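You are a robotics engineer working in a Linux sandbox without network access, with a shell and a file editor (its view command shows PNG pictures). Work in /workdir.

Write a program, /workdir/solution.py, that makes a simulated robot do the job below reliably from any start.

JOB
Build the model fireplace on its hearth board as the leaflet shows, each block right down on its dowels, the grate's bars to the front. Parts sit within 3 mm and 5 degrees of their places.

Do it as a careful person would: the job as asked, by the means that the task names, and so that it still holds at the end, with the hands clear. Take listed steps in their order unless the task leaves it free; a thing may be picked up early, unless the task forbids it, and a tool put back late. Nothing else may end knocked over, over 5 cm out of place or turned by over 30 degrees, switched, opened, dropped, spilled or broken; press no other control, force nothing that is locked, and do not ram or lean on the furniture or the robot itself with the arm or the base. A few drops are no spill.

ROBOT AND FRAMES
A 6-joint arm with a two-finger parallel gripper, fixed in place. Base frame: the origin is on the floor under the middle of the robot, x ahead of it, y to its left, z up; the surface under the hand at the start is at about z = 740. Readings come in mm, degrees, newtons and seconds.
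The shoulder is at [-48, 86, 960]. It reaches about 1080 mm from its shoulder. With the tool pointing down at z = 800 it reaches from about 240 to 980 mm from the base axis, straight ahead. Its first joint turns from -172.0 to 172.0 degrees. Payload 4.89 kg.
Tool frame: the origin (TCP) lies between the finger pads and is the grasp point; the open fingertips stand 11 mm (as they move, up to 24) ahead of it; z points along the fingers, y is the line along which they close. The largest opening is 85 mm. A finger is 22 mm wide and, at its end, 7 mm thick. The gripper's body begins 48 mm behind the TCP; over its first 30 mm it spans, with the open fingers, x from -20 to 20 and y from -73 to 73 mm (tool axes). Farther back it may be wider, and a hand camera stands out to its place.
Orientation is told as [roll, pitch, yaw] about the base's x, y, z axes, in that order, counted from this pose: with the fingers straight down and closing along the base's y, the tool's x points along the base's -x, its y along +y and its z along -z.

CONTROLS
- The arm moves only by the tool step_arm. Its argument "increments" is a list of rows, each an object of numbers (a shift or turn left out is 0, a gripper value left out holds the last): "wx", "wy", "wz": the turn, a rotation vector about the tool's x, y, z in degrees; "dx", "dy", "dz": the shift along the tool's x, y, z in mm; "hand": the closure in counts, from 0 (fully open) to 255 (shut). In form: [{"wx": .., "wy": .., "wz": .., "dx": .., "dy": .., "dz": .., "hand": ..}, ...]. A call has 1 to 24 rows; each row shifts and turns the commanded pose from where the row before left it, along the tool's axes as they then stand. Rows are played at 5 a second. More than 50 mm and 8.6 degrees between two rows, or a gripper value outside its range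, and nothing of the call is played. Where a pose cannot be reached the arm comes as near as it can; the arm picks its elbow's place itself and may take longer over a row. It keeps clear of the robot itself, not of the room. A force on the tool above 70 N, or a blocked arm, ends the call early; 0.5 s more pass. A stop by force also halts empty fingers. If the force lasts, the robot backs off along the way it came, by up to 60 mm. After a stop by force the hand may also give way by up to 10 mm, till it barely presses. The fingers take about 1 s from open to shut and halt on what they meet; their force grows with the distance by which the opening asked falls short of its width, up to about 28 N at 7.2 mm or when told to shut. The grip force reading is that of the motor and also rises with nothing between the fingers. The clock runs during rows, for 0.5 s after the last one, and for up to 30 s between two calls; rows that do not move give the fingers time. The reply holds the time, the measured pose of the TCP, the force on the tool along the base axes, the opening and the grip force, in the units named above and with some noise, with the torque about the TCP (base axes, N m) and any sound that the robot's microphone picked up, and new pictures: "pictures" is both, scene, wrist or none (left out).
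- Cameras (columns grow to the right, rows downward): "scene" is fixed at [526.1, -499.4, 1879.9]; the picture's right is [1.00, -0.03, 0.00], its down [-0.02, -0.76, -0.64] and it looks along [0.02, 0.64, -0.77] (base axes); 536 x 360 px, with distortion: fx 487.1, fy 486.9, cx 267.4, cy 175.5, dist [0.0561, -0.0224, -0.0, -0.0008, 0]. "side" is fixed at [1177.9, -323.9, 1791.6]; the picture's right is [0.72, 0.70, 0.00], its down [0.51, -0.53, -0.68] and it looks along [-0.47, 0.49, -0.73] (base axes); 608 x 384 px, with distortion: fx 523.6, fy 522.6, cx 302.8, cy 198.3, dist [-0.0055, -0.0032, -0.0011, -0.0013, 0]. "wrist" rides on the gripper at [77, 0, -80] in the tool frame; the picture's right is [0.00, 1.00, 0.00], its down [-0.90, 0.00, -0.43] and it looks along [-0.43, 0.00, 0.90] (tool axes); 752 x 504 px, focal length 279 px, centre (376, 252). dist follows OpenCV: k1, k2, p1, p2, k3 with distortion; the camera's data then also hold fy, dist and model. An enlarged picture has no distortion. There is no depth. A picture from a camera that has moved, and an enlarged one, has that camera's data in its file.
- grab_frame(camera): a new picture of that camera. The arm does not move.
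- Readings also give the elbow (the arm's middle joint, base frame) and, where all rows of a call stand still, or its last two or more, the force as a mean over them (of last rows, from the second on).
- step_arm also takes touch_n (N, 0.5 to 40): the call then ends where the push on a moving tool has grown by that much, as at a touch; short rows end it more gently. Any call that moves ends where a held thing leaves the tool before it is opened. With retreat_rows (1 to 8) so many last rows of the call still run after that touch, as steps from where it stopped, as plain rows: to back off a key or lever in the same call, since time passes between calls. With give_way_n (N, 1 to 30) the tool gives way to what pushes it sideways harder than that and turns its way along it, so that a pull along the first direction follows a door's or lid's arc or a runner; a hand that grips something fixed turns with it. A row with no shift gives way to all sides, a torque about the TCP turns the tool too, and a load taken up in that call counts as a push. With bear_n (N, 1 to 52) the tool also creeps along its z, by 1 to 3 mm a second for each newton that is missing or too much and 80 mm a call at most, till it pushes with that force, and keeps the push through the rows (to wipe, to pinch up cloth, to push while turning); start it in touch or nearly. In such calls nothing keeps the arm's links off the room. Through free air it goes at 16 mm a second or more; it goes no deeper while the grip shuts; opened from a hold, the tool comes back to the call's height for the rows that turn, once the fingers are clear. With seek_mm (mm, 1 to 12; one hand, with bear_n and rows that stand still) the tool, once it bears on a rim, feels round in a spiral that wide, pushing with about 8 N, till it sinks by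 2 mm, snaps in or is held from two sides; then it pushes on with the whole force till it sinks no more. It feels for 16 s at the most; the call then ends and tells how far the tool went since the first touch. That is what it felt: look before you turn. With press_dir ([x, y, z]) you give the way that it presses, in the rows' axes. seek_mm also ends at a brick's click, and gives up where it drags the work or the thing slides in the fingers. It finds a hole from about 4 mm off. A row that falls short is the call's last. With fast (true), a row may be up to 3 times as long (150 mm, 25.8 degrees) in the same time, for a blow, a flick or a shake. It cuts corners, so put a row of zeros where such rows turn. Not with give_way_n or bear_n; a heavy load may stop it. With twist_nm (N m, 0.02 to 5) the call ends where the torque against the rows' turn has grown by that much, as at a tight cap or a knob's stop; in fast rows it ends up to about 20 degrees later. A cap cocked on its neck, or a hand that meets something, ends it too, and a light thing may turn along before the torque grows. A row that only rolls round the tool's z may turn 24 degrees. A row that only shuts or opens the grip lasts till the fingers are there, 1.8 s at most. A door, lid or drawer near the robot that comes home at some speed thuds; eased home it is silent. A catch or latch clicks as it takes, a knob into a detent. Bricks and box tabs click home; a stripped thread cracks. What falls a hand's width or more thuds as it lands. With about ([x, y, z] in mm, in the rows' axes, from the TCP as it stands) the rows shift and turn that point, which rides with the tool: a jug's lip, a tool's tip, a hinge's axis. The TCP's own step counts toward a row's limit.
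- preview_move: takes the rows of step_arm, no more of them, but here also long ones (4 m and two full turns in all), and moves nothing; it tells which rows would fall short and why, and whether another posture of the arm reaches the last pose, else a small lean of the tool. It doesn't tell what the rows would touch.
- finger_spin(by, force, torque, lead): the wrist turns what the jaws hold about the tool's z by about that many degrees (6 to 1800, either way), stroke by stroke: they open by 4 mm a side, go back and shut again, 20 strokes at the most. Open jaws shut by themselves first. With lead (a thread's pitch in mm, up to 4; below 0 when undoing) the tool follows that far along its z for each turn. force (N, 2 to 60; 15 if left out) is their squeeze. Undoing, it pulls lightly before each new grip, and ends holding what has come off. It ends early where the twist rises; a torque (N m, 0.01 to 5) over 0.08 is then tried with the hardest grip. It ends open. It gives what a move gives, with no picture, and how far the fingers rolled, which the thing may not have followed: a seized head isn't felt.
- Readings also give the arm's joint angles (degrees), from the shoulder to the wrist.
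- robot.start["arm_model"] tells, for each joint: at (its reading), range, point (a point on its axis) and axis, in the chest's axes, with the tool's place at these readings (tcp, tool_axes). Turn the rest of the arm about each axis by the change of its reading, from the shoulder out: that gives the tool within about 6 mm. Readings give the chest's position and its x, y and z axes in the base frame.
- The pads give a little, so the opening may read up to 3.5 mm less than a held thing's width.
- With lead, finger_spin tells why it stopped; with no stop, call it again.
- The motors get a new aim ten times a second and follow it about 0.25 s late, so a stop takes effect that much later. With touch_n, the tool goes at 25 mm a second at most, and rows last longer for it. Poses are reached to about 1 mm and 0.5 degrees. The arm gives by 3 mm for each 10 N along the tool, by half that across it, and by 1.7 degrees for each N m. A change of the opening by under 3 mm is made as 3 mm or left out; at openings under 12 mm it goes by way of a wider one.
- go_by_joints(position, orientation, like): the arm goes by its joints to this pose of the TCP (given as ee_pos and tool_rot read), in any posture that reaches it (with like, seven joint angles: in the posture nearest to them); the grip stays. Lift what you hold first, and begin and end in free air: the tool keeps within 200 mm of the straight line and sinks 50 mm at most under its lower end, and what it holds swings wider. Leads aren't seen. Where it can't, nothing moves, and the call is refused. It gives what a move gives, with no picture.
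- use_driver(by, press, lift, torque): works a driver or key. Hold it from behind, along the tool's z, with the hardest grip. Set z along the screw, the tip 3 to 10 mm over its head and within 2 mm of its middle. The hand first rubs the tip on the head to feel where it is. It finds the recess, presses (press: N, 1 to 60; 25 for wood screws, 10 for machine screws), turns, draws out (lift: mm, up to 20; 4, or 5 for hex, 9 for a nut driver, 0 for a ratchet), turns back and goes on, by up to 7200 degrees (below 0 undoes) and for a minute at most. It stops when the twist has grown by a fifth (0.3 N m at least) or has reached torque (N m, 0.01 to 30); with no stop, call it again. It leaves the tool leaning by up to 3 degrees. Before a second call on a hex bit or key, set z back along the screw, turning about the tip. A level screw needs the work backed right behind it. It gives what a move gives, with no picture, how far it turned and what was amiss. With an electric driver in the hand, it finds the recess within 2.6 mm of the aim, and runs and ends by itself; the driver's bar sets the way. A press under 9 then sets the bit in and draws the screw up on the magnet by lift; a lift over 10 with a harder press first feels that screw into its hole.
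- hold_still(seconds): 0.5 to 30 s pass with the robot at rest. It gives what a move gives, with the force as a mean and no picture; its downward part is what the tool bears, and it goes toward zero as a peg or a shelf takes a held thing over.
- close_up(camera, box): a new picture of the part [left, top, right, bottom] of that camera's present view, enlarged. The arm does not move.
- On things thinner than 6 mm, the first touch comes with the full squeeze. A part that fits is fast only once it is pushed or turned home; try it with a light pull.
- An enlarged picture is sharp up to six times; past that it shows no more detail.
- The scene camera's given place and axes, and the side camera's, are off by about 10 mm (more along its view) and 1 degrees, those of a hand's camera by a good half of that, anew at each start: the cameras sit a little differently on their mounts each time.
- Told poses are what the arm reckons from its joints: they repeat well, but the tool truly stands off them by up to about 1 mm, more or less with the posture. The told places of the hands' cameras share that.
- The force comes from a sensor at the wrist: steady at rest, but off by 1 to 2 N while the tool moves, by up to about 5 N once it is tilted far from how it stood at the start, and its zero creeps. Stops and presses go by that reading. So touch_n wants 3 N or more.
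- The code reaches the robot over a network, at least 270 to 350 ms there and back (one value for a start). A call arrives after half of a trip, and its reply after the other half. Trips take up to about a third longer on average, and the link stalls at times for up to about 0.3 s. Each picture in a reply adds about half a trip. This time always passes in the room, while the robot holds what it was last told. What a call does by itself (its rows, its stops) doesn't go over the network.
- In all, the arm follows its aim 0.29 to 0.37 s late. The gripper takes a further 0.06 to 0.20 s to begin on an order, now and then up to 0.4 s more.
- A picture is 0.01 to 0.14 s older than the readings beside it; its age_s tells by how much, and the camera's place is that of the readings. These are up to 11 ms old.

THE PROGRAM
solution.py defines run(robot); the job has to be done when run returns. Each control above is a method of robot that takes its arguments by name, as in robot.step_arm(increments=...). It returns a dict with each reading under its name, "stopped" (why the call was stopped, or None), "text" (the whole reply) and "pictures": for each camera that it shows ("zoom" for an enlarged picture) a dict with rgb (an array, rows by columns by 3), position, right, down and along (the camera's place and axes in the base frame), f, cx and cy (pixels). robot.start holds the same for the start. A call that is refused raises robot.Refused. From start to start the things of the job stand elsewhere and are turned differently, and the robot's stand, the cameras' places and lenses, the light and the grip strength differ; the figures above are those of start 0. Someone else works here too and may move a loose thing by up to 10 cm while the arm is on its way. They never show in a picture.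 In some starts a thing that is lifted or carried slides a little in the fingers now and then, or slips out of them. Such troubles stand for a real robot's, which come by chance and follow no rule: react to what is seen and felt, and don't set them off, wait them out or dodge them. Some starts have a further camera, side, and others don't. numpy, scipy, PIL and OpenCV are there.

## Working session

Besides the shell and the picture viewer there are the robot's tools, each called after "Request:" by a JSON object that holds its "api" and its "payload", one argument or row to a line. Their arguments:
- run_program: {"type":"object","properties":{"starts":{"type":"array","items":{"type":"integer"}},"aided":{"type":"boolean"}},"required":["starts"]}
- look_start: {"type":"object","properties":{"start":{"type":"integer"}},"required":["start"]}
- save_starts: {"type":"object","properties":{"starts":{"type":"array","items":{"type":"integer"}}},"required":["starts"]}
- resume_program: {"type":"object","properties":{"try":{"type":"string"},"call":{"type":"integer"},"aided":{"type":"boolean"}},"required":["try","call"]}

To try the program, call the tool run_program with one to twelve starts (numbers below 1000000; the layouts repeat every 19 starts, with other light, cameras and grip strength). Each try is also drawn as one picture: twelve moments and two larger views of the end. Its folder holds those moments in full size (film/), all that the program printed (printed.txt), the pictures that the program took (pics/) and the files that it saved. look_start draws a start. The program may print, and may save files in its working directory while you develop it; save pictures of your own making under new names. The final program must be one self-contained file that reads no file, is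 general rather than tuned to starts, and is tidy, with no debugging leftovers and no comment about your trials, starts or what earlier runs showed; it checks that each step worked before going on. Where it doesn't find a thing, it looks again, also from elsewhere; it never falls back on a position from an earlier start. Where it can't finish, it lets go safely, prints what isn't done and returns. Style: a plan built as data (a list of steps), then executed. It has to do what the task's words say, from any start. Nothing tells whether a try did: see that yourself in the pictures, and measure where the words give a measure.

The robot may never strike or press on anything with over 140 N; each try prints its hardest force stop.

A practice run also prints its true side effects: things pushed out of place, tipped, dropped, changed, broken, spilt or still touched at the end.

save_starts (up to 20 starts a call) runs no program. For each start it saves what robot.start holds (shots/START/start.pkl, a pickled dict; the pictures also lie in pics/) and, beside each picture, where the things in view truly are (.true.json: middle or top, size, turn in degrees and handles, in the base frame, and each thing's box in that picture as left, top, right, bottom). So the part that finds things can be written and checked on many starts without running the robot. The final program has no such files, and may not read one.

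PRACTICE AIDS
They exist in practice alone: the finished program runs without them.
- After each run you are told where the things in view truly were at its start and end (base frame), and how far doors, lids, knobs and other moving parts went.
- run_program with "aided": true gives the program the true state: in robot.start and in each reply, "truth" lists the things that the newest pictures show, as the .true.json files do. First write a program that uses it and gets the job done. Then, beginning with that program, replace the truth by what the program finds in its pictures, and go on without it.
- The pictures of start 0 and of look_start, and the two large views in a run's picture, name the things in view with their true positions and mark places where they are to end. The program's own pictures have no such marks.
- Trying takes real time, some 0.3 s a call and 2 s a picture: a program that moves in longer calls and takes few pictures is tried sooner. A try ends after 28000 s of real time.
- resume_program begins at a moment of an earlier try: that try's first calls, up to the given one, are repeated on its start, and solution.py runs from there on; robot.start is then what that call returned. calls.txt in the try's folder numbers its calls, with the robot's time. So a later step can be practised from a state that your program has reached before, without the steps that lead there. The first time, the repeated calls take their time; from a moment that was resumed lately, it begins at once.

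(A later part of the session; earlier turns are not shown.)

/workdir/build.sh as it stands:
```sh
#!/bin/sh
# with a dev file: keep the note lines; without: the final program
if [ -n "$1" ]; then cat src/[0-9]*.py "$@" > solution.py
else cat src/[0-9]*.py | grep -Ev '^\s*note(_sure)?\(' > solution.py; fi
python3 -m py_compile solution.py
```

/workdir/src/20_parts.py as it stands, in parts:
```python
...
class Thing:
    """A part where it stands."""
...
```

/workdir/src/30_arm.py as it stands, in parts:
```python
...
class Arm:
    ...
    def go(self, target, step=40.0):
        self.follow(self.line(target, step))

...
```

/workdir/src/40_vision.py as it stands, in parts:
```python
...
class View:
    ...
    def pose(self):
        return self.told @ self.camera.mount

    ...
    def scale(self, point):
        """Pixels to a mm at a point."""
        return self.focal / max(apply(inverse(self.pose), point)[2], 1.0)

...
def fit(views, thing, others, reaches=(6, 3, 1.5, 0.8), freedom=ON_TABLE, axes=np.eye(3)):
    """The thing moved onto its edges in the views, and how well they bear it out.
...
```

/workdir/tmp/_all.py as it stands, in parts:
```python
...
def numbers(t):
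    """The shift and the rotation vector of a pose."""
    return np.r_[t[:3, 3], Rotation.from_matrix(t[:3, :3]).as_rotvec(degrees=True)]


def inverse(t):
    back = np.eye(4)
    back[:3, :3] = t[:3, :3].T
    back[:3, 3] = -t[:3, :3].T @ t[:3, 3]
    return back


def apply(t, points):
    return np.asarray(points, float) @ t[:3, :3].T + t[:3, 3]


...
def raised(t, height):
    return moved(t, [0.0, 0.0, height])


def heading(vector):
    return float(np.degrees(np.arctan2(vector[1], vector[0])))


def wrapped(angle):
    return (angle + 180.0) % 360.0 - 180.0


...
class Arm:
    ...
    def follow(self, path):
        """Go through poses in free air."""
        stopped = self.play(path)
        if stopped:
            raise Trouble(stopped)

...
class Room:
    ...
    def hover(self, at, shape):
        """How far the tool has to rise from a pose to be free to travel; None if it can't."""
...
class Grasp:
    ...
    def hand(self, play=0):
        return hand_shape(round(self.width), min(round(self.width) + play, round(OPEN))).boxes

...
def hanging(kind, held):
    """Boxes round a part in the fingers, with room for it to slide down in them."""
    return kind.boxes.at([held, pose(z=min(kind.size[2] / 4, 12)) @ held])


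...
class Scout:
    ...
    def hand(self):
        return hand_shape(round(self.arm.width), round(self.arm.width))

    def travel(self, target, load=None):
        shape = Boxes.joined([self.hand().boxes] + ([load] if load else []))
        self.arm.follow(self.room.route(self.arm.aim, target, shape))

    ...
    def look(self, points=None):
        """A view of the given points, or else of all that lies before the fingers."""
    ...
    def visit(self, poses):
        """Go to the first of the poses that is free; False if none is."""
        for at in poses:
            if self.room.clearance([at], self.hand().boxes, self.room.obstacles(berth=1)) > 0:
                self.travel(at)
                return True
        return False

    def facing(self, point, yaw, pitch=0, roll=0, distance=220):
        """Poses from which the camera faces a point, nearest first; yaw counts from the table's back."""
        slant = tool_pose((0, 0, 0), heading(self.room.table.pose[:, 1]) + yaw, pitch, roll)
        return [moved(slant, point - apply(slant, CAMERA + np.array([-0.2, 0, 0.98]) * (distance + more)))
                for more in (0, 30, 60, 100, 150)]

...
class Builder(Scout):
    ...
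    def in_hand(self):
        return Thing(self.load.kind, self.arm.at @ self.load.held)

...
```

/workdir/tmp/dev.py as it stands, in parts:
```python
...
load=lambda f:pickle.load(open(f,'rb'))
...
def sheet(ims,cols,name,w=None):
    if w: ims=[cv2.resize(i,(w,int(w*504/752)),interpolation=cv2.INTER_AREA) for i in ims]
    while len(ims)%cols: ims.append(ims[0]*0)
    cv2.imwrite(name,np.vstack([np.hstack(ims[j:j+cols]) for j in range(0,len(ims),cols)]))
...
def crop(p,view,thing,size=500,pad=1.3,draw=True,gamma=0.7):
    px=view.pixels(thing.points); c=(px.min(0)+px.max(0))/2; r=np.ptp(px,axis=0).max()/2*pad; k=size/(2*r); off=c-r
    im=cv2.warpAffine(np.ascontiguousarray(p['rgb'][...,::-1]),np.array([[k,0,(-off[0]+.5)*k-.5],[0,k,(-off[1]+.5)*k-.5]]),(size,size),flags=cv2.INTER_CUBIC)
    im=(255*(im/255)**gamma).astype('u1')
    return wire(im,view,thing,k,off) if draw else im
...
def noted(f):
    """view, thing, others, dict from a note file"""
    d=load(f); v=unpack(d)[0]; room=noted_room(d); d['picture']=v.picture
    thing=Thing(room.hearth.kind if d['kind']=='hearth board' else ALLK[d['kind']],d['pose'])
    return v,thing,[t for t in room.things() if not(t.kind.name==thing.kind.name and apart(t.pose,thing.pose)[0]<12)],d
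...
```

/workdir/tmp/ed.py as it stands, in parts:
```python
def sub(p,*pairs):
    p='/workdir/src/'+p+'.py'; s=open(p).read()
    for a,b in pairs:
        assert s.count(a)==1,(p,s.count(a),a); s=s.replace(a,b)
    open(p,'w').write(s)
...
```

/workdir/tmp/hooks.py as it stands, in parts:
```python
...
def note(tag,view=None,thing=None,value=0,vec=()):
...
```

```bash
cd /workdir && cat src/70_build.py tmp/hooks.py tmp/sum.py tmp/dev.py tmp/ed.py
```

```text
# ---------------------------------------------------------------- building

GIVE = 0.3
SEATED = 1.2
SETBACKS = 7


@dataclass
class Load:
    """A part in the fingers: its pose in the tool's frame when it was gripped, and now."""

    kind: Kind
    grasp: Grasp
    gripped: np.ndarray
    imprint: Imprint = None

    def __post_init__(self):
        self.held = self.gripped

    def tool(self, at):
        """The tool's pose that holds the part at a pose."""
        return at @ inverse(self.held)


class Builder(Scout):
    """Carries out the steps of a plan, and checks each."""

    def __init__(self, robot):
        super().__init__(robot)
        self.load = None

    def place(self, step):
        return self.room.hearth.pose @ pose(*step.place)

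    def in_hand(self):
        return Thing(self.load.kind, self.arm.at @ self.load.held)

    def choose(self, step):
        """The next move towards a step, and whether it ends in the step's place."""
        parts = [part for part in self.room.loose if part.kind is step.kind]
        places = [(0.0, self.place(step) @ pose(rz=turn)) for turn in step.kind.turns]
        for planner in (plan_next, plan_shift):
            moves = [move for move in (planner(self.room, part, places) for part in parts) if move]
            if moves:
                move = min(moves, key=lambda m: m.cost)
                return move, any(move.target is place for _, place in places)
        raise Trouble(f"the {step.name} can't be reached" if parts else f"the {step.name} is not in sight")

    def take(self, move):
        """Look at a part from above, grip it and lift it."""
        arm, room, part, grasp = self.arm, self.room, move.part, move.grasp
        arm.set_width(grasp.width + GRIP_PLAY)
        self.look_out(grasp.taking(part))
        self.travel(raised(grasp.taking(part), move.lift))
        view = self.look(part.points)
        seen, sure = fit([view], part, room.things(part))
        note("pre", view, seen, sure, numbers(inverse(part.pose) @ seen.pose))
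        if sure < SURE:
            raise Trouble(f"the {part.kind.name} is no longer where it was")
        part.pose = seen.pose if len(part.kind.turns) <= 2 else moved(part.pose, seen.middle - part.middle)
        arm.go(raised(grasp.taking(part), move.lift))
        if arm.lower(move.lift, step=5):
            raise Trouble(f"the fingers met something on their way to the {part.kind.name}")
        error = numbers(inverse(arm.at) @ grasp.taking(part))
        arm.set_width(0)
        note("grip", None, None, arm.width - grasp.width, error)
        if abs(arm.width - grasp.width) > 4:
            raise Trouble(f"the {part.kind.name} is not in the fingers")
        room.loose.remove(part)
        self.load = Load(part.kind, grasp, pose(error[0], 0, error[2], ry=error[4]) @ inverse(grasp.tool))
        view = self.look(self.in_hand().points)
        note("gripped", view, self.in_hand())
        self.load.imprint = Imprint(view, self.in_hand())
        arm.go(raised(arm.aim, move.lift), 15)

    def track(self):
        """See whether the part has slid in the fingers."""
        load = self.load
        if abs(self.arm.width - load.grasp.width) > 4:
            raise Trouble(f"the {load.kind.name} has left the fingers")
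        view = self.look(apply(self.arm.at @ load.gripped, load.kind.points))
        slide, sure = load.imprint.slide(view)
        load.held = slide @ load.gripped
        note("held", view, self.in_hand(), sure, numbers(pose(z=-12) @ slide @ pose(z=12)))

    def carry(self, target, height):
        load = self.load
        self.arm.follow(self.room.carry(self.arm.aim, raised(load.tool(target), height),
                                        load.grasp.hand(), hanging(load.kind, load.held)))
        self.track()

    def sight_hearth(self):
        """Measure again where the hearth stands, past the part in the fingers."""
        room = self.room
        view = self.look(room.hearth.points)
        hearth, sure = fit([view], room.hearth, room.things(room.hearth) + [self.in_hand()], (3, 1.5, 0.8))
        note("hearth", view, hearth, sure, numbers(inverse(room.hearth.pose) @ hearth.pose))
        if sure < 0.3:
            raise Trouble("the hearth board is no longer where it was")
        room.hearth = hearth

    def over(self, target):
        """How far the part in the fingers is over a pose."""
        return self.in_hand().pose[2, 3] - target[2, 3]

    def thread(self, target, gate, floor):
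        """Feel a part past a gate and down to a height over its place. Returns the place as felt."""
        arm = self.arm
        for offset in gate.offsets:
            tried = moved(target, self.room.hearth.pose[:3, :2] @ offset)
            arm.settle(self.load.tool(raised(tried, gate.level + 2)))
            for force in gate.forces:
                depth = self.over(target) - floor
                if depth > SEATED:
                    arm.lower(depth + (0 if floor else 2 + GIVE * force), force)
                    note("push", None, None, force, [self.over(target), *offset])
            self.track()
            if self.over(target) < gate.level - 3:
                return moved(tried, -self.room.hearth.pose[:3, 1] * offset[1])
            arm.go(raised(arm.aim, gate.level + 5 - self.over(target)), 5)
        raise Trouble(f"the {self.load.kind.name} does not go down into its place")

    def set_down(self, target):
        """Lower the part till it stands."""
        self.arm.settle(self.load.tool(raised(target, 5)))
        touched = self.arm.lower(14)
        note("stand", None, None, touched, [self.over(target)])
        if not touched or self.over(target) > 3:
            raise Trouble(f"the {self.load.kind.name} does not come to stand")

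    def let_go(self, height):
        self.arm.set_width(self.load.grasp.width + RELEASE_PLAY)
        self.load = None
        self.arm.go(raised(self.arm.aim, height), 15)

    def press(self, step, target):
        """Press a block home with the shut fingers, and feel that it is right down."""
        arm, room = self.arm, self.room
        arm.set_width(0)
        spots = [apply(target, [x, y, step.kind.size[2] + tip_length(0)]) for x, y in step.press]
        yaws = sorted(heading(target[:, 0]) + np.arange(0, 360, 90),
                      key=lambda yaw: abs(wrapped(yaw - tool_angles(arm.aim)[0])))
        for force in (20, 40):
            heights = []
            for spot in spots:
                free = [at for at in (tool_pose(spot, yaw) for yaw in yaws)
                        if room.clearance([raised(at, 3)], self.hand().boxes, room.obstacles()) > 2]
                if not free:
                    raise Trouble(f"there is no room to press the {step.name}")
                self.travel(raised(free[0], 24))
                arm.lower(12, step=4) or arm.lower(15 + GIVE * force, force)
                heights.append(arm.at[2, 3] - spot[2])
                arm.go(raised(free[0], 24))
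            note("press", None, None, force, heights)
            if max(heights) < SEATED:
                return
        raise Trouble(f"the {step.name} is not right down")

    def confirm(self, step, target):
        """See that a part stands in its place."""
        part = Thing(step.kind, target)
        view = self.look(part.points)
        seen, sure = fit([view], part, self.room.things(), (3, 1.5, 0.8))
        note("placed", view, seen, sure, numbers(inverse(part.pose) @ seen.pose))

    def advance(self, step):
        """One move towards a step: into its place, or to where it can be taken better."""
        room = self.room
        move, final = self.choose(step)
        note("== " + step.name, None, None, final, np.r_[tool_angles(move.grasp.tool), move.grasp.tool[:3, 3], move.lift, move.drop])
        self.take(move)
        self.carry(move.target, move.drop)
        if not final:
            self.set_down(move.target)
            self.let_go(move.drop)
            room.loose.append(Thing(step.kind, move.target))
            return
        place = inverse(room.hearth.pose) @ move.target
        self.sight_hearth()
        target = felt = room.hearth.pose @ place
        self.arm.go(raised(self.load.tool(target), move.drop))
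        for gate, floor in zip(step.gates, [gate.level + 6 for gate in step.gates[1:]] + [0]):
            felt = self.thread(felt, gate, floor)
        if not step.gates:
            self.set_down(target)
        self.let_go(move.drop)
        self.confirm(step, target)
        room.hearth = Thing(hearth_with(self.done + [step]), room.hearth.pose)
        if step.press:
            self.press(step, self.place(step))
        self.done.append(step)

    def free_hand(self):
        """After a setback: put down what is still held, and rise clear."""
        arm, room, load = self.arm, self.room, self.load
        if load and abs(arm.width - load.grasp.width) <= 4:
            part = self.in_hand()
            arm.go(raised(arm.aim, room.hover(arm.aim, hanging(load.kind, load.held)) or 20), 15)
            for _, target in spots(room, part, [laid(part.kind, part.pose)]):
                way = approach(room, Thing(part.kind, target), target @ load.grasp.tool, load.grasp, RELEASE_PLAY)
                if way:
                    self.carry(target, way[1])
                    self.set_down(target)
                    self.let_go(way[1])
                    return
            raise Trouble(f"there is no room to put the {load.kind.name} down")
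        self.load = None
        if room.hearth:
            arm.go(raised(arm.aim, room.hover(arm.aim, self.hand().boxes) or 20), 15)

    def carry_out(self, plan):
        """Work through the plan, taking stock afresh after each setback."""
        for _ in range(SETBACKS):
            try:
                self.free_hand()
                self.take_stock([step.kind for step in plan if step not in self.done])
                for step in plan:
                    for _ in range(6):
                        if step not in self.done:
                            self.advance(step)
                    if step not in self.done:
                        raise Trouble(f"the {step.name} does not get to its place")
                return
            except Trouble as trouble:
                note("TROUBLE " + str(trouble))


def run(robot):
    builder = Builder(robot)
    builder.carry_out(PLAN)
    builder.travel(raised(builder.arm.aim, 60))
    left = [step.name for step in PLAN if step not in builder.done]
    print("Not done: " + ", ".join(left) if left else "The fireplace is built.")

import pickle, time, traceback, io, sys
_log=open('log.txt','w'); _n=[0]
_View_init=View.__init__
def _vi(self,camera,picture,hand=None):
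    _View_init(self,camera,picture,hand); self.picture=picture; self.w=round(_B.arm.width)
View.__init__=_vi
def note_sure(t,s): t.sure=s
def _pack(v):
    p={k:v.picture[k] for k in('position','right','down','along','f','cx','cy')}
    p['jpg']=cv2.imencode('.png',v.picture['rgb'])[1]
    return p,(v.w,v.hand.pose)
def note(tag,view=None,thing=None,value=0,vec=()):
    _n[0]+=1
    tr=''
    if thing is not None and _B.truth and tag!='lookout':
        pts=thing.kind.points if thing.kind.name!='hearth board' else HEARTH.points
        mid=apply(thing.pose,(pts.min(0)+pts.max(0))/2)
        c=[t for t in _B.truth if t['name'].endswith(thing.kind.name)]
        if c:
            t=min(c,key=lambda t:np.linalg.norm(t['centre']-mid))
            tr='true-est(tool) %s yaw %.0f tilt %s'%(np.round((t['centre']-mid)@_B.arm.at[:3,:3],1).tolist(),(t['yaw']-heading(thing.pose[:,0])+90)%180-90,t['tilt'])
    print(f'{_n[0]:3d} c{_B.calls if _B else 0} {tag:10s} {float(value):.2f}',np.round(np.array(vec,float),1).tolist(),tr,file=_log,flush=True)
    if tag.startswith('TROUBLE'): print('c%d'%_B.calls,tag[8:70])
    if view is not None:
        vs=view if isinstance(view,list) else [view]; cam=vs[0].camera
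        pickle.dump(dict(views=[_pack(v) for v in vs],kind=thing and thing.kind.name,pose=thing and thing.pose,mount=cam.mount,zoom=cam.zoom,wood=cam.wood,hearth=_B.room.hearth.pose,done=[s.name for s in _B.done],truth=_B.truth,
            clutter=[(s.own,s.frame) for t in _B.room.fixtures if t.kind.name=='clutter' for s in t.kind.solids],
            things=[(t.kind.name,t.pose,t.kind.size) for t in _B.room.things()]),open(f'n{_n[0]:03d}_{tag}.pkl','wb'))
_B=None
_bi=Builder.__init__
class _Count:
    def __init__(s,r): s.r=r
    def __getattr__(s,k):
        v=getattr(s.r,k)
        if k in('step_arm','close_up','grab_frame','hold_still'):
            def f(**kw):
                _B.calls+=1; out=v(**kw)
                if out.get('truth'): _B.truth=out['truth']
                if out.get('stopped') and 'as much as was asked' not in out['stopped']: print('    stop c%d:'%_B.calls,out['stopped'][:110],np.round(numbers(inverse(_B.room.hearth.pose)@_B.in_hand().pose)[:3]) if _B.load else '',file=_log,flush=True)
                return out
            return f
        return v
def _binit(self,robot):
    global _B; _B=self; self.calls=0; self.truth=None; _bi(self,_Count(robot))
Builder.__init__=_binit
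_run=run
def run(robot):
    t0=time.time()
    try: _run(robot)
    except Exception: traceback.print_exc(file=_log); _log.flush(); print('EXC',sys.exc_info()[1])
    print('calls',_B.calls,'t',_B.arm.reading['time_s'],'real',round(time.time()-t0))
import sys,re
for d in sys.argv[1:]:
    print('==',d); line=''
    for l in open(d+'/log.txt'):
        m=re.match(r'\s*(\d+) c(\d+) (.*?) +(-?[\d.]+) (\[.*?\])(.*)',l)
        if not m:
            if 'stop' in l or 'Error' in l: line+=' !'+l.strip()[:110].replace('the held thing left the tool','LEFT')
            continue
        n,c,tag,val,vec,tr=m.groups(); vec=eval(vec); val=float(val); tr=tr.replace('true-est(tool)','').replace('yaw','y').replace('tilt','t').replace(', ',' ')
        e=[float(x) for x in re.findall(r'-?[\d.]+',tr)]
        if tag=='held':
            if any(vec) or val<.4 or (e and max(map(abs,e[:3]))>1.5): line+=f' held#{n} {val} ({vec[0]} {vec[2]} {vec[4]}){tr}'
        elif tag=='push': line+=f' p{val:.0f}:{vec[0]}'+(f'@{vec[1]},{vec[2]}' if any(vec[1:]) else '')
        elif tag=='stand': line+=f' stand {vec[0]}'
        elif tag=='press': line+=f' PRESS{val:.0f} {vec}'
        elif tag=='hearth':
            if max(map(abs,vec))>1 or val<0.45: line+=f' HEARTH#{n} {val} {vec[:2]}'
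        elif tag=='pre':
            if val<0.7: line+=f' PRE#{n} {val}'
        elif tag=='placed':
            if val<0.6 or max(map(abs,vec))>1.5: line+=f' PLACED#{n} {val} {vec[:2]+vec[5:]}'
        elif tag=='lookout':
            if val>0: line+=f' LOOK#{n} {vec}'
        elif tag=='survey':
            if val>0: line+=f' SURVEY#{n} -{val:.0f}'
        elif tag=='calibrated': line+=f' cal {val} {min(vec[-6:])}'
        elif tag.startswith('TROUBLE'): line+=' '+tag[:50]
        elif tag.startswith('=='): print(line); line=f'c{c} {tag[3:15]}'+('' if val else ' (shift)')
        elif tag not in('grip','gripped'): line+=f' {tag}#{n} {val} {vec}'
    print(line)
import pickle,sys,glob,json,time
_src=''.join(open(f).read() for f in sorted(glob.glob('/workdir/src/[0-9]*.py')))
exec(compile(_src,'/workdir/tmp/_all.py','exec')); open('/workdir/tmp/_all.py','w').write(_src)
np.set_printoptions(precision=2,suppress=True,linewidth=170)
load=lambda f:pickle.load(open(f,'rb'))
KINDS={'hearth board':HEARTH,'log rack':RACK,'brick pier':PIER,'fire grate':GRATE,'chimney breast':BREAST,'brick wall panel':PANEL,'brick lintel':LINTEL,'wide chimney block':WIDE,'slim chimney block':SLIM,'chimney coping':COPING,'chimney pot':POT,'leaflet':LEAFLET}
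def true_things(T):
    out=[]
    for t in T:
        if t['name'] in KINDS:
            p=pose(*t['centre'][:2],740,rz=t['yaw'])
            if t['name']=='chimney breast': p=p@pose(y=6.5)
            out.append(Thing(KINDS[t['name']],p))
    return out
def overlay(rgb,view,thing,others=[],wire=False):
    im=np.ascontiguousarray(rgb[...,::-1]).copy(); S=lambda q:tuple((q*16).astype(int))
    if wire:
        for s in thing.kind.solids:
            cv2.polylines(im,[(cv2.convexHull(view.pixels(apply(thing.pose,s.points)).astype('f4'))*16).astype(int)],True,(255,255,0),1,cv2.LINE_AA,4)
    for o in outlines([view],thing,others,0.8):
        for q,f in zip(view.pixels(apply(thing.pose,o.points)),o.found): cv2.circle(im,S(q),24,(0,255,0) if f else (0,0,255),-1,cv2.LINE_AA,4)
    return im
def sheet(ims,cols,name,w=None):
    if w: ims=[cv2.resize(i,(w,int(w*504/752)),interpolation=cv2.INTER_AREA) for i in ims]
    while len(ims)%cols: ims.append(ims[0]*0)
    cv2.imwrite(name,np.vstack([np.hstack(ims[j:j+cols]) for j in range(0,len(ims),cols)]))
def camof(s):
    m,z,w=load('/workdir/tmp/cams.pkl')[s]; return Camera(m,z,w)
def wire(im,view,thing,k=1,off=(0,0),col=(255,255,0)):
    for s in thing.kind.solids:
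        cv2.polylines(im,[(cv2.convexHull(((view.pixels(apply(thing.pose,s.points))-off+.5)*k-.5).astype('f4'))*16).astype(int)],True,col,1,cv2.LINE_AA,4)
    return im
def crop(p,view,thing,size=500,pad=1.3,draw=True,gamma=0.7):
    px=view.pixels(thing.points); c=(px.min(0)+px.max(0))/2; r=np.ptp(px,axis=0).max()/2*pad; k=size/(2*r); off=c-r
    im=cv2.warpAffine(np.ascontiguousarray(p['rgb'][...,::-1]),np.array([[k,0,(-off[0]+.5)*k-.5],[0,k,(-off[1]+.5)*k-.5]]),(size,size),flags=cv2.INTER_CUBIC)
    im=(255*(im/255)**gamma).astype('u1')
    return wire(im,view,thing,k,off) if draw else im
ALLK={k.name:k for k in [HEARTH,GRATE,RACK,BREAST,PIER,PANEL,LINTEL,WIDE,SLIM,COPING,POT,LEAFLET,TAPE]}
def unpack(d):
    cam=Camera(d['mount'],d['zoom'],d['wood']); out=[]
    for p,(w,at) in d['views']:
        p['rgb']=cv2.imdecode(p['jpg'],1); v=View(cam,p,Thing(hand_shape(w,w),at)); v.picture=p; out.append(v)
    return out
_KIN=[]
def noted_room(d):
    if not _KIN: _KIN.append(Kinematics(load('/workdir/shots/0/start.pkl')))
    room=Room(_KIN[0])
    for n,p,size in d['things']:
        if n=='table': room.table,room.walls=[Thing(k,p) for k in furniture(*size[:2])]
        elif n=='hearth board': room.hearth=Thing(hearth_with([s for s in PLAN if s.name in d['done']]),p)
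        elif n in("leaflet","glue bottle","tape roll"): room.fixtures.append(Thing(ALLK[n],p))
        elif n in ALLK: room.loose.append(Thing(ALLK[n],p))
    if d['clutter']: room.fixtures.append(Thing(Kind('clutter',(0,0,0),[Solid('stone',o,f) for o,f in d['clutter']],margin=2.0),np.eye(4)))
    return room
def noted(f):
    """view, thing, others, dict from a note file"""
    d=load(f); v=unpack(d)[0]; room=noted_room(d); d['picture']=v.picture
    thing=Thing(room.hearth.kind if d['kind']=='hearth board' else ALLK[d['kind']],d['pose'])
    return v,thing,[t for t in room.things() if not(t.kind.name==thing.kind.name and apart(t.pose,thing.pose)[0]<12)],d
def cropfit(p,view,thing,others,size=500,pad=1.3,gamma=0.7,reach=0.8):
    px=view.pixels(thing.points); c=(px.min(0)+px.max(0))/2; r=np.ptp(px,axis=0).max()/2*pad; k=size/(2*r); off=c-r
    im=crop(p,view,thing,size,pad,False,gamma)
    for o in outlines([view],thing,others,reach):
        q=view.pixels(apply(thing.pose,o.points)); e=np.abs(((q-o.marks)*o.normals).sum(1))
        for a,m,f,ee in zip(q,o.marks,o.found,e):
            good=f and ee<max(1.2,0.6*reach*view.scale(thing.middle))
            cv2.circle(im,tuple((((a-off+.5)*k-.5)*16).astype(int)),28,(0,255,0) if good else (0,255,255) if f else (0,0,255),-1,cv2.LINE_AA,4)
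    return im
def note(*a): pass
def note_sure(t,s): t.sure=s
def sub(p,*pairs):
    p='/workdir/src/'+p+'.py'; s=open(p).read()
    for a,b in pairs:
        assert s.count(a)==1,(p,s.count(a),a); s=s.replace(a,b)
    open(p,'w').write(s)
def between(p,a,b,new):
    p='/workdir/src/'+p+'.py'; s=open(p).read(); i=s.index(a); j=s.index(b,i) if b else len(s)
    open(p,'w').write(s[:i]+new+s[j:])
```

```bash
cd /workdir && python3 - <<'E'
import sys; sys.path.insert(0,'tmp')
from ed import *
sub('70_build',
('''            part = self.in_hand()
            arm.go(raised(arm.aim, room.hover(arm.aim, hanging(load.kind, load.held)) or 20), 15)
''','''            part = self.in_hand()
            self.rise(hanging(load.kind, load.held))
'''),
('''            arm.go(raised(arm.aim, room.hover(arm.aim, self.hand().boxes) or 20), 15)
''','''            self.rise(self.hand().boxes)
'''),
('''    def free_hand(self):''','''    def rise(self, shape):
        """Go straight up till a shape in the tool's frame is clear, or as far as the arm reaches."""
        arm, height = self.arm, self.room.hover(self.arm.aim, shape)
        path = (raised(arm.aim, h + 10) for h in np.arange(0, 20 if height is None else height, 10))
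        arm.follow(list(itertools.takewhile(arm.kinematics.posture, path)))

    def free_hand(self):'''),
('''    builder.travel(raised(builder.arm.aim, 60))
''','''    builder.visit(builder.facing(raised(builder.room.hearth.pose, 150)[:3, 3], 0, 45, distance=260))
    note("end", builder.look(), builder.room.hearth)
'''))
E
./build.sh tmp/hooks.py && echo ok
```

```text
ok
```

Request:
{"api": "run_program", "payload": {
  "starts": [0,2,4,7],
  "aided": true
}}

```text
start 0: the program ran to its end; ended at 917 s after 439 calls; force stops 0; side effects: none; picture: runs/014_start0/film.png
truly, at the start (base frame, mm): hearth board middle [591.0, 389.0, 762.0], turned -44.0 degrees; log rack middle [330.0, 663.0, 751.0], turned 171.0 degrees; brick pier middle [273.0, 636.0, 782.0], turned 40.0 degrees; log rack middle [420.0, 360.0, 751.0], turned -128.0 degrees; brick pier middle [862.0, 95.0, 782.0], turned 170.0 degrees; fire grate middle [247.0, 515.0, 750.0], turned -63.0 degrees; chimney breast middle [763.0, 281.0, 779.0], turned 107.0 degrees; brick wall panel middle [440.0, 720.0, 779.0], turned -37.0 degrees; brick lintel middle [921.0, 257.0, 751.0], turned 1.0 degrees; wide chimney block middle [371.0, 580.0, 771.0], turned 170.0 degrees; slim chimney block middle [739.0, 173.0, 772.0], turned -69.0 degrees; chimney coping middle [465.0, 534.0, 749.0], turned -44.0 degrees; chimney pot middle [539.0, 200.0, 751.0], turned 52.0 degrees; leaflet middle [682.0, 543.0, 885.0], turned -47.0 degrees; door lever middle [-130.0, 609.0, 1021.0], turned to -0.0 degrees (shut 0.0, open 40.0)
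truly, at the end (base frame, mm): hearth board middle [591.0, 390.0, 762.0], turned -44.0 degrees; log rack middle [636.0, 367.0, 788.0], turned -44.0 degrees; brick pier middle [661.0, 353.0, 819.0], turned -44.0 degrees; log rack middle [567.0, 433.0, 788.0], turned -44.0 degrees; brick pier middle [552.0, 459.0, 819.0], turned 136.0 degrees; fire grate middle [605.0, 402.0, 787.0], turned -44.0 degrees; chimney breast middle [597.0, 395.0, 816.0], turned -44.0 degrees; brick wall panel middle [620.0, 420.0, 816.0], turned -44.0 degrees; brick lintel middle [606.0, 406.0, 866.0], turned -44.0 degrees; wide chimney block middle [606.0, 406.0, 901.0], turned 136.0 degrees; slim chimney block middle [607.0, 406.0, 957.0], turned -44.0 degrees; chimney coping middle [606.0, 406.0, 991.0], turned -44.0 degrees; chimney pot middle [606.0, 406.0, 1005.0], turned 53.0 degrees; leaflet middle [682.0, 543.0, 885.0], turned -47.0 degrees
truly, parts that move: door lever turns from 0 (shut) to 40 (open) degrees: -0 at the start, -0 to -0 on the way, -0 at the end
c69 stopped in row 7: the held thing left the tool; the commanded 
The fireplace is built.
calls 439 t 916.7 real 812

start 2: the program ran to its end; ended at 883 s after 436 calls; force stops 0; side effects: none; picture: runs/014_start2/film.png
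truly, at the start (base frame, mm): hearth board middle [590.0, 239.0, 762.0], turned -44.0 degrees; log rack middle [558.0, 101.0, 751.0], turned -21.0 degrees; brick pier middle [385.0, 256.0, 782.0], turned -54.0 degrees; log rack middle [674.0, -92.0, 751.0], turned -131.0 degrees; brick pier middle [808.0, -203.0, 782.0], turned 59.0 degrees; fire grate middle [300.0, 360.0, 750.0], turned -50.0 degrees; chimney breast middle [704.0, -8.0, 779.0], turned -122.0 degrees; brick wall panel middle [463.0, 546.0, 779.0], turned -46.0 degrees; brick lintel middle [940.0, 70.0, 751.0], turned -169.0 degrees; wide chimney block middle [364.0, 490.0, 771.0], turned 125.0 degrees; slim chimney block middle [800.0, 9.0, 772.0], turned 21.0 degrees; chimney coping middle [224.0, 412.0, 749.0], turned 133.0 degrees; chimney pot middle [752.0, -111.0, 751.0], turned 114.0 degrees; leaflet middle [737.0, 357.0, 885.0], turned -47.0 degrees; glue bottle middle [360.0, 714.0, 827.0], turned -35.0 degrees
truly, at the end (base frame, mm): hearth board middle [590.0, 239.0, 762.0], turned -44.0 degrees; log rack middle [566.0, 282.0, 788.0], turned -44.0 degrees; brick pier middle [550.0, 308.0, 819.0], turned -43.0 degrees; log rack middle [635.0, 218.0, 788.0], turned -44.0 degrees; brick pier middle [660.0, 202.0, 819.0], turned 136.0 degrees; fire grate middle [603.0, 252.0, 787.0], turned -44.0 degrees; chimney breast middle [596.0, 245.0, 816.0], turned -44.0 degrees; brick wall panel middle [619.0, 269.0, 816.0], turned -44.0 degrees; brick lintel middle [605.0, 255.0, 866.0], turned 136.0 degrees; wide chimney block middle [605.0, 255.0, 901.0], turned 136.0 degrees; slim chimney block middle [605.0, 255.0, 957.0], turned -44.0 degrees; chimney coping middle [605.0, 254.0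, 991.0], turned 136.0 degrees; chimney pot middle [605.0, 254.0, 1005.0], turned 127.0 degrees; leaflet middle [737.0, 357.0, 885.0], turned -47.0 degrees
truly, parts that move: door lever turns from 0 (shut) to 40 (open) degrees: -0 at the start, -0 to -0 on the way, -0 at the end
c281 stopped in row 7: the held thing left the tool; the commanded 
The fireplace is built.
calls 436 t 881.9 real 774

start 4: the program ran to its end; ended at 870 s after 431 calls; force stops 0; side effects: none; picture: runs/014_start4/film.png
truly, at the start (base frame, mm): hearth board middle [564.0, 302.0, 762.0], turned -55.0 degrees; log rack middle [509.0, 117.0, 751.0], turned -132.0 degrees; brick pier middle [274.0, 417.0, 782.0], turned 27.0 degrees; log rack middle [556.0, 59.0, 751.0], turned 128.0 degrees; brick pier middle [797.0, -10.0, 782.0], turned 143.0 degrees; fire grate middle [320.0, 461.0, 750.0], turned -110.0 degrees; chimney breast middle [393.0, 266.0, 779.0], turned -177.0 degrees; brick wall panel middle [436.0, 620.0, 779.0], turned -21.0 degrees; brick lintel middle [814.0, 142.0, 751.0], turned -44.0 degrees; wide chimney block middle [389.0, 512.0, 771.0], turned 172.0 degrees; slim chimney block middle [744.0, 88.0, 772.0], turned -107.0 degrees; chimney coping middle [328.0, 370.0, 749.0], turned 53.0 degrees; chimney pot middle [873.0, 220.0, 751.0], turned 102.0 degrees; leaflet middle [713.0, 452.0, 885.0], turned -43.0 degrees
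truly, at the end (base frame, mm): hearth board middle [564.0, 302.0, 762.0], turned -55.0 degrees; log rack middle [550.0, 350.0, 788.0], turned -55.0 degrees; brick pier middle [626.0, 253.0, 819.0], turned -55.0 degrees; log rack middle [605.0, 272.0, 788.0], turned -55.0 degrees; brick pier middle [540.0, 378.0, 819.0], turned 125.0 degrees; fire grate middle [581.0, 314.0, 787.0], turned -55.0 degrees; chimney breast middle [571.0, 307.0, 816.0], turned -56.0 degrees; brick wall panel middle [599.0, 326.0, 816.0], turned -56.0 degrees; brick lintel middle [582.0, 315.0, 866.0], turned -55.0 degrees; wide chimney block middle [582.0, 315.0, 901.0], turned 125.0 degrees; slim chimney block middle [583.0, 316.0, 957.0], turned -55.0 degrees; chimney coping middle [582.0, 315.0, 991.0], turned 125.0 degrees; chimney pot middle [582.0, 315.0, 1005.0], turned 86.0 degrees; leaflet middle [713.0, 452.0, 885.0], turned -43.0 degrees
c247 the lintel is no longer where it was
The fireplace is built.
calls 431 t 869.4 real 760

start 7: the program ran to its end; ended at 815 s after 411 calls; force stops 0; side effects: none; picture: runs/014_start7/film.png
truly, at the start (base frame, mm): hearth board middle [755.0, 382.0, 762.0], turned -48.0 degrees; log rack middle [734.0, 221.0, 751.0], turned -107.0 degrees; brick pier middle [477.0, 680.0, 782.0], turned 144.0 degrees; log rack middle [639.0, 224.0, 751.0], turned -153.0 degrees; brick pier middle [882.0, 142.0, 782.0], turned -169.0 degrees; fire grate middle [418.0, 492.0, 750.0], turned -77.0 degrees; chimney breast middle [769.0, 150.0, 779.0], turned 47.0 degrees; brick wall panel middle [631.0, 689.0, 779.0], turned -18.0 degrees; brick lintel middle [1063.0, 196.0, 751.0], turned 41.0 degrees; wide chimney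 block middle [532.0, 566.0, 771.0], turned -96.0 degrees; slim chimney block middle [943.0, 48.0, 772.0], turned 37.0 degrees; chimney coping middle [376.0, 698.0, 749.0], turned -103.0 degrees; chimney pot middle [1082.0, 5.0, 751.0], turned 140.0 degrees
truly, at the end (base frame, mm): hearth board middle [755.0, 382.0, 762.0], turned -48.0 degrees; log rack middle [798.0, 357.0, 788.0], turned -49.0 degrees; brick pier middle [721.0, 454.0, 819.0], turned 132.0 degrees; log rack middle [735.0, 427.0, 788.0], turned 132.0 degrees; brick pier middle [823.0, 340.0, 819.0], turned 131.0 degrees; chimney breast middle [762.0, 387.0, 816.0], turned -48.0 degrees; brick wall panel middle [787.0, 410.0, 816.0], turned -48.0 degrees; brick lintel middle [772.0, 397.0, 866.0], turned -49.0 degrees; wide chimney block middle [772.0, 397.0, 901.0], turned -49.0 degrees; slim chimney block middle [773.0, 397.0, 957.0], turned -49.0 degrees; chimney coping middle [773.0, 397.0, 991.0], turned -49.0 degrees; chimney pot middle [773.0, 397.0, 1005.0], turned 149.0 degrees; leaflet middle [879.0, 496.0, 885.0], turned -46.0 degrees
truly, parts that move: door lever turns from 0 (shut) to 40 (open) degrees: -0 at the start, -0 to -0 on the way, -0 at the end
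The fireplace is built.
calls 411 t 814.0 real 760
```

View /workdir/runs/014_start7/film.png

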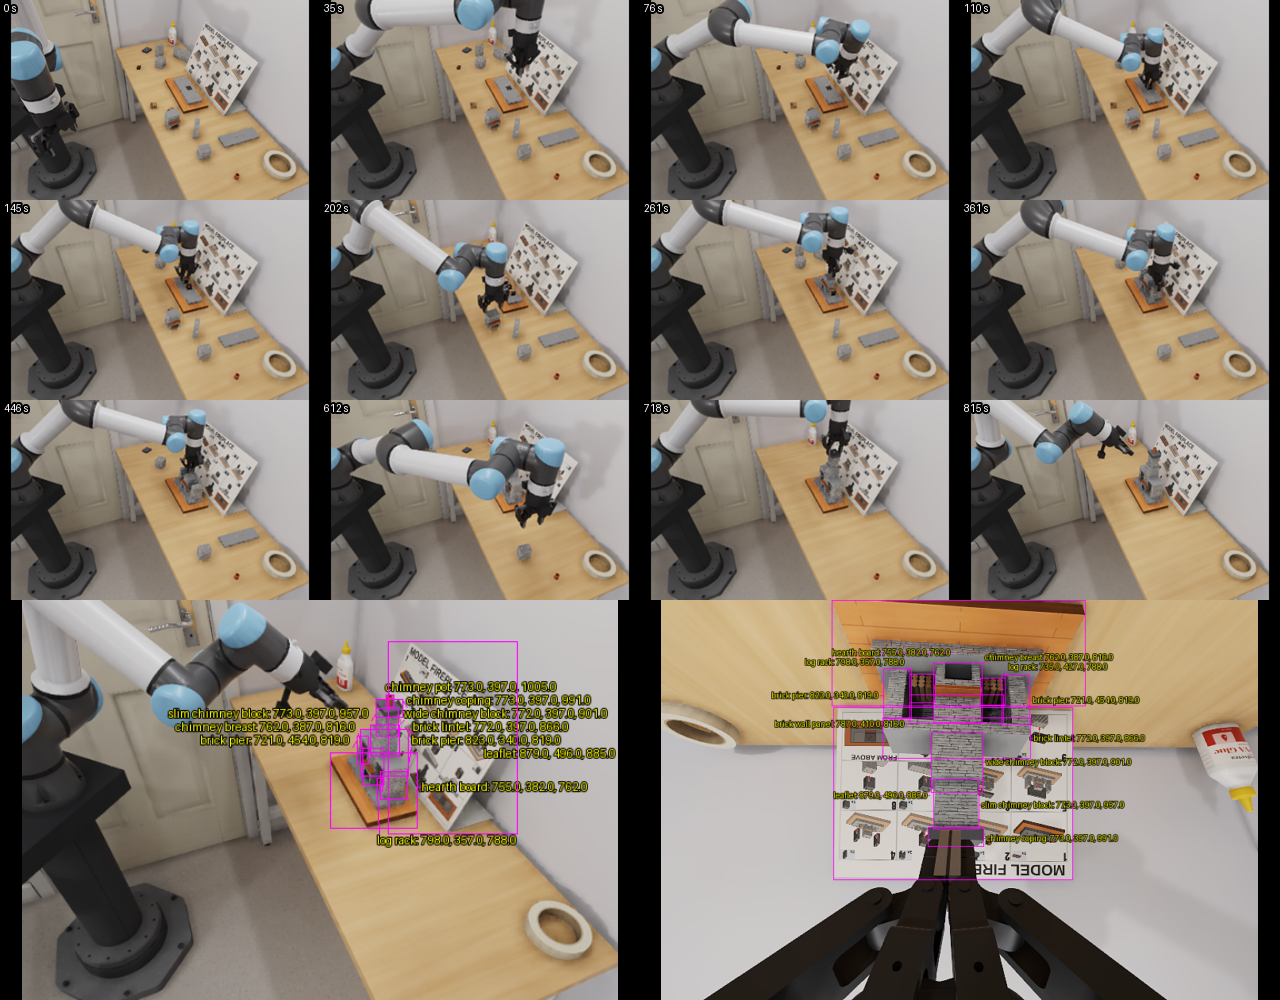

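```bash
cd /workdir && python3 tmp/sum.py runs/014_start{0,2,4,7}
```

```text
== runs/014_start0
 cal 0.83 7.7
c36 grate stand -0.0
c58 left log rac !stop c69: stopped in row 7: LEFT; the commanded pose is now the measured one [-102. -1 TROUBLE stopped in row 7: the held thing left the 
c96 left log rac stand 2.8
c118 right log ra stand 0.4
c141 chimney brea held#44 0.83 (0.0 2.4 0.8)  [0.0 -0.5 -0.1] y 0 t 1 p4:0.1 held#47 0.87 (0.2 2.1 0.6)  [-0.6 0.6 0.2] y -0 t 0 PRESS20 [-0.1, -0.4]
c173 left pier p4:0.0 PRESS20 [-0.1, -0.2]
c207 right pier p4:0.2 PRESS20 [-0.2, -0.2]
c240 wall panel p4:13.0@0.0,1.6 p4:0.2@0.0,0.2 held#82 0.66 (-0.4 -1.0 -0.1)  [-0.2 -0.2 0.9] y -0 t 0 PRESS20 [-0.1, -0.1]
c282 lintel p4:0.4 PRESS20 [0.1, -0.0]
c314 wide chimney p4:5.7 p12:3.6 p25:0.5 PRESS20 [0.5]
c345 slim chimney p4:5.2 p12:0.4 PRESS20 [0.7]
c374 coping p4:1.0 PRESS20 [0.4, 0.5]
c406 chimney pot held#137 0.36 (0.0 0.0 0.0)  [0.4 -0.2 -0.2] y 6 t 0 p4:7.6 p12:7.1 p25:0.7 held#142 0.35 (0.0 0.0 0.0)  [0.3 0.6 0.2] y 7 t 0 PLACED#143 0.94 [-0.7, -0.4, 15.2] PRESS20 [0.8] end#145 0.0 []
== runs/014_start2
 cal 0.78 7.8
c36 grate stand 0.2
c58 left log rac stand 0.3
c80 right log ra stand 0.3
c102 chimney brea p4:0.5 PRESS20 [0.4, 0.3]
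c134 left pier p4:0.0 PRESS20 [0.4, 0.4]
c166 right pier p4:0.4 PRESS20 [0.2, 0.2]
c198 wall panel p4:12.8@0.0,1.6 p4:0.0@0.0,0.2 PRESS20 [0.4, 0.2]
c238 lintel p4:0.7 PRESS20 [0.5, 0.4]
c270 wide chimney !stop c281: stopped in row 7: LEFT; the commanded pose is now the measured one [-337.   TROUBLE stopped in row 7: the held thing left the 
c311 wide chimney p4:5.0 p12:0.3 PRESS20 [0.7]
c340 slim chimney p4:5.7 p12:3.8 p25:0.4 PRESS20 [1.1]
c371 coping p4:0.5 PRESS20 [1.1, 1.1]
c405 chimney pot held#137 0.31 (0.0 -0.1 0.8)  [-0.4 0.1 -0.9] y 51 t 0 p4:0.9 held#140 0.27 (0.0 0.0 0.0)  [0.1 -0.4 -0.6] y 51 t 1 PLACED#141 0.98 [-0.4, -0.3, 11.7] PRESS20 [1.2] end#143 0.0 []
== runs/014_start4
 cal 0.77 6.5
c36 grate LOOK#5 [66.0] stand 0.0
c58 left log rac stand 0.0
c80 right log ra stand 0.2
c102 chimney brea p4:5.2 p12:0.4 PRESS20 [-0.2, -0.2]
c136 left pier p4:-0.3 PRESS20 [-0.1, -0.2]
c169 right pier p4:0.1 PRESS20 [-0.2, -0.2]
c201 wall panel p4:12.0@0.0,1.6 p4:-0.4@0.0,0.2 held#75 0.58 (1.3 -1.8 -2.1)  [-0.3 -1.1 -0.5] y -0 t 0 PRESS20 [-0.1, -0.3]
c242 lintel PRE#80 0.0 TROUBLE the lintel is no longer where it was
c274 lintel p4:-0.2 PRESS20 [-0.0, -0.0]
c307 wide chimney p4:5.6 p12:3.8 p25:0.0 PRESS20 [0.2]
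c338 slim chimney p4:5.4 p12:2.8 p25:0.2 PRESS20 [0.6]
c369 coping p4:0.8 PRESS20 [0.6, 0.5]
c401 chimney pot held#137 0.39 (0.0 0.0 0.0)  [0.0 0.5 -0.1] y -69 t 0 p4:0.8 held#140 0.38 (0.0 0.0 0.0)  [0.1 0.1 0.4] y -69 t 1 PLACED#141 0.92 [0.2, 0.1, -17.8] PRESS20 [0.6] end#143 0.0 []
== runs/014_start7
 cal 0.8 7.5
c36 grate stand 0.2
c58 left log rac stand -0.2
c80 right log ra stand 0.0
c102 chimney brea p4:0.2 PRESS20 [0.1, 0.1]
c135 left pier p4:-0.0 PRESS20 [0.1, -0.1]
c168 right pier p4:0.4 PRESS20 [0.3, -0.0]
c202 wall panel p4:12.9@0.0,1.6 p4:0.6@0.0,0.2 PRESS20 [0.2, -0.1]
c244 lintel p4:0.2 PRESS20 [0.3, 0.2]
c277 wide chimney p4:5.1 p12:4.0 p25:-1.0 held#98 0.74 (-0.0 -1.3 0.2)  [0.4 0.0 -0.5] y 0 t 0 PRESS20 [0.4]
c308 slim chimney p4:5.0 p12:3.6 p25:-0.1 PRESS20 [0.7]
c341 coping p4:0.4 PRESS20 [0.8, 0.8]
c376 chimney pot p4:1.5 p12:1.4 p25:1.3 PLACED#136 0.93 [0.8, -0.2, 5.2] PRESS20 [0.8] end#138 0.0 []
```

```bash
cd /workdir && cat > tmp/t17.py <<'E'
exec(open('/workdir/tmp/dev.py').read())
for r in sys.argv[1:]:
    d=load(sorted(glob.glob(r+'/n*_end.pkl'))[-1]); T=d['truth']
    h=[t for t in T if t['name']=='hearth board'][0]; H=pose(*h['centre'][:2],740,rz=h['yaw'])
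    print(r, 'est-true hearth', numbers(inverse(H)@d['hearth']))
    for t in T:
        print('  ',t['name'].ljust(20),apply(inverse(H),t['centre']),t['size'],round(wrapped(t['yaw']-h['yaw']),1),t['tilt'], {k:v for k,v in t.items() if k not in('name','centre','size','yaw','tilt','box','boxes')} if r==sys.argv[1] else '')
E
python3 tmp/t17.py runs/014_start{0,2}
```

```text
runs/014_start0 est-true hearth [ 0.07 -0.81  0.01  0.    0.   -0.18]
   hearth board         [ 0. -0. 22.] [270.0, 135.0, 44.0] 0.0 0 {'foot_top_z': [740.0, 784.0]}
   log rack             [48.35 14.71 48.  ] [30.0, 25.0, 22.0] 0.0 0 {'foot_top_z': [777.0, 799.0]}
   brick pier           [76.06 22.01 79.  ] [20.0, 53.0, 84.0] 0.0 0 {'foot_top_z': [777.0, 861.0]}
   log rack             [-47.13  14.26  48.  ] [30.0, 25.0, 22.0] 0.0 0 {'foot_top_z': [777.0, 799.0]}
   brick pier           [-75.99  22.54  79.  ] [20.0, 53.0, 84.0] -180.0 0 {'foot_top_z': [777.0, 861.0]}
   fire grate           [ 1.73 18.36 47.  ] [26.0, 20.0, 21.0] 0.0 0 {'foot_top_z': [777.0, 798.0]}
   chimney breast       [ 0.84  7.76 76.  ] [56.0, 52.0, 78.0] 0.0 0 {'foot_top_z': [777.0, 854.0]}
   brick wall panel     [ 0.02 41.73 76.  ] [131.0, 14.0, 78.0] 0.0 0 {'foot_top_z': [777.0, 854.0]}
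   brick lintel         [ -0.32  21.93 126.  ] [172.0, 53.0, 22.0] 0.0 0 {'foot_top_z': [854.0, 877.0]}
   wide chimney block   [ -0.32  21.93 161.  ] [56.0, 48.0, 63.0] -180.0 0 {'foot_top_z': [870.0, 932.0]}
   slim chimney block   [  0.39  22.62 217.  ] [46.0, 32.0, 63.0] 0.0 0 {'foot_top_z': [925.0, 989.0]}
   chimney coping       [ -0.32  21.93 251.  ] [56.0, 42.0, 19.0] 0.0 0 {'foot_top_z': [982.0, 1001.0]}
   chimney pot          [ -0.32  21.93 265.  ] [17.0, 17.0, 23.0] 97.0 0 {'foot_top_z': [994.0, 1017.0]}
   leaflet              [-40.82 173.27 145.  ] [420.0, 136.0, 290.0] -3.0 0 {'foot_top_z': [740.0, 1030.0]}
runs/014_start2 est-true hearth [ 0.04 -1.03 -0.96  0.    0.    0.11]
   hearth board         [ 0.  0. 22.] [270.0, 135.0, 44.0] 0.0 0 
   log rack             [-47.13  14.26  48.  ] [30.0, 25.0, 22.0] 0.0 0 
   brick pier           [-76.71  21.85  79.  ] [20.0, 53.0, 84.0] 1.0 0 
   log rack             [46.96 16.15 48.  ] [30.0, 25.0, 22.0] 0.0 0 
   brick pier           [76.06 22.01 79.  ] [20.0, 53.0, 84.0] -180.0 0 
   fire grate           [ 0.32 18.38 47.  ] [26.0, 20.0, 21.0] 0.0 0 
   chimney breast       [ 0.15  8.48 76.  ] [56.0, 52.0, 78.0] 0.0 0 
   brick wall panel     [ 0.02 41.73 76.  ] [131.0, 14.0, 78.0] 0.0 0 
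   brick lintel         [ -0.32  21.93 126.  ] [172.0, 53.0, 22.0] -180.0 0 
   wide chimney block   [ -0.32  21.93 161.  ] [56.0, 48.0, 63.0] -180.0 0 
   slim chimney block   [ -0.32  21.93 217.  ] [46.0, 32.0, 63.0] 0.0 0 
   chimney coping       [  0.37  21.21 251.  ] [56.0, 42.0, 19.0] -180.0 0 
   chimney pot          [  0.37  21.21 265.  ] [17.0, 17.0, 23.0] 171.0 0 
   leaflet              [ 23.77 187.   145.  ] [420.0, 136.0, 290.0] -3.0 0 
```

```bash
cd /workdir
cat > tmp/t18.py <<'E'
exec(open('/workdir/tmp/dev.py').read())
ims=[]
for f in sorted(glob.glob('runs/01[34]_*/n*_pre.pkl')):
    d=load(f)
    if d['kind'] not in sys.argv[1:]: continue
    v,t,o,d=noted(f)
    a=fit([v],t,o); b=fit([v],Thing(t.kind,t.pose@pose(rz=180)),o)
    tr=min([x for x in d['truth'] if x['name'].endswith(t.kind.name)],key=lambda x:np.linalg.norm(x['centre']-t.middle))
    print(f[5:],t.kind.name,'true-est yaw',round(wrapped(tr['yaw']-heading(t.pose[:,0]))),'sure %.2f flipped %.2f'%(a[1],b[1]),'scale %.1f'%v.scale(t.middle))
    ims.append(crop(d['picture'],v,t,200,draw=False))
sheet(ims,6,'tmp/o.png')
E
python3 tmp/t18.py "log rack" "fire grate"
```

```text
013_start1/n006_pre.pkl fire grate true-est yaw 0 sure 0.98 flipped 0.84 scale 8.1
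013_start1/n015_pre.pkl log rack true-est yaw 0 sure 0.93 flipped 0.73 scale 7.6
013_start1/n024_pre.pkl log rack true-est yaw 0 sure 0.93 flipped 0.72 scale 7.7
013_start3/n006_pre.pkl fire grate true-est yaw 0 sure 0.97 flipped 0.83 scale 8.0
013_start3/n015_pre.pkl log rack true-est yaw 0 sure 0.85 flipped 0.63 scale 7.6
013_start3/n029_pre.pkl log rack true-est yaw 0 sure 0.93 flipped 0.72 scale 8.2
013_start7/n007_pre.pkl fire grate true-est yaw 0 sure 0.99 flipped 0.85 scale 8.0
013_start7/n016_pre.pkl log rack true-est yaw 0 sure 0.96 flipped 0.74 scale 7.6
013_start7/n025_pre.pkl log rack true-est yaw 0 sure 0.88 flipped 0.69 scale 8.0
013_start8/n006_pre.pkl fire grate true-est yaw 2 sure 0.00 flipped 0.00 scale 8.3
013_start8/n012_pre.pkl fire grate true-est yaw 0 sure 0.99 flipped 0.83 scale 8.3
013_start8/n020_pre.pkl log rack true-est yaw 0 sure 0.97 flipped 0.72 scale 7.9
013_start8/n043_pre.pkl log rack true-est yaw 0 sure 0.90 flipped 0.70 scale 7.8
014_start0/n006_pre.pkl fire grate true-est yaw 0 sure 0.99 flipped 0.86 scale 7.9
014_start0/n015_pre.pkl log rack true-est yaw 0 sure 0.98 flipped 0.67 scale 7.4
014_start0/n023_pre.pkl log rack true-est yaw 0 sure 0.97 flipped 0.66 scale 7.5
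014_start0/n032_pre.pkl log rack true-est yaw 0 sure 0.91 flipped 0.67 scale 7.2
014_start2/n006_pre.pkl fire grate true-est yaw 0 sure 0.81 flipped 0.66 scale 8.1
014_start2/n015_pre.pkl log rack true-est yaw 0 sure 0.98 flipped 0.63 scale 7.7
014_start2/n024_pre.pkl log rack true-est yaw 0 sure 0.96 flipped 0.65 scale 7.7
014_start4/n006_pre.pkl fire grate true-est yaw 0 sure 0.94 flipped 0.84 scale 7.8
014_start4/n015_pre.pkl log rack true-est yaw 0 sure 0.98 flipped 0.80 scale 7.7
014_start4/n024_pre.pkl log rack true-est yaw 0 sure 0.95 flipped 0.78 scale 7.7
014_start7/n006_pre.pkl fire grate true-est yaw 0 sure 1.00 flipped 0.83 scale 8.1
014_start7/n015_pre.pkl log rack true-est yaw -180 sure 0.80 flipped 0.94 scale 7.7
014_start7/n024_pre.pkl log rack true-est yaw 0 sure 0.91 flipped 0.78 scale 8.0
```

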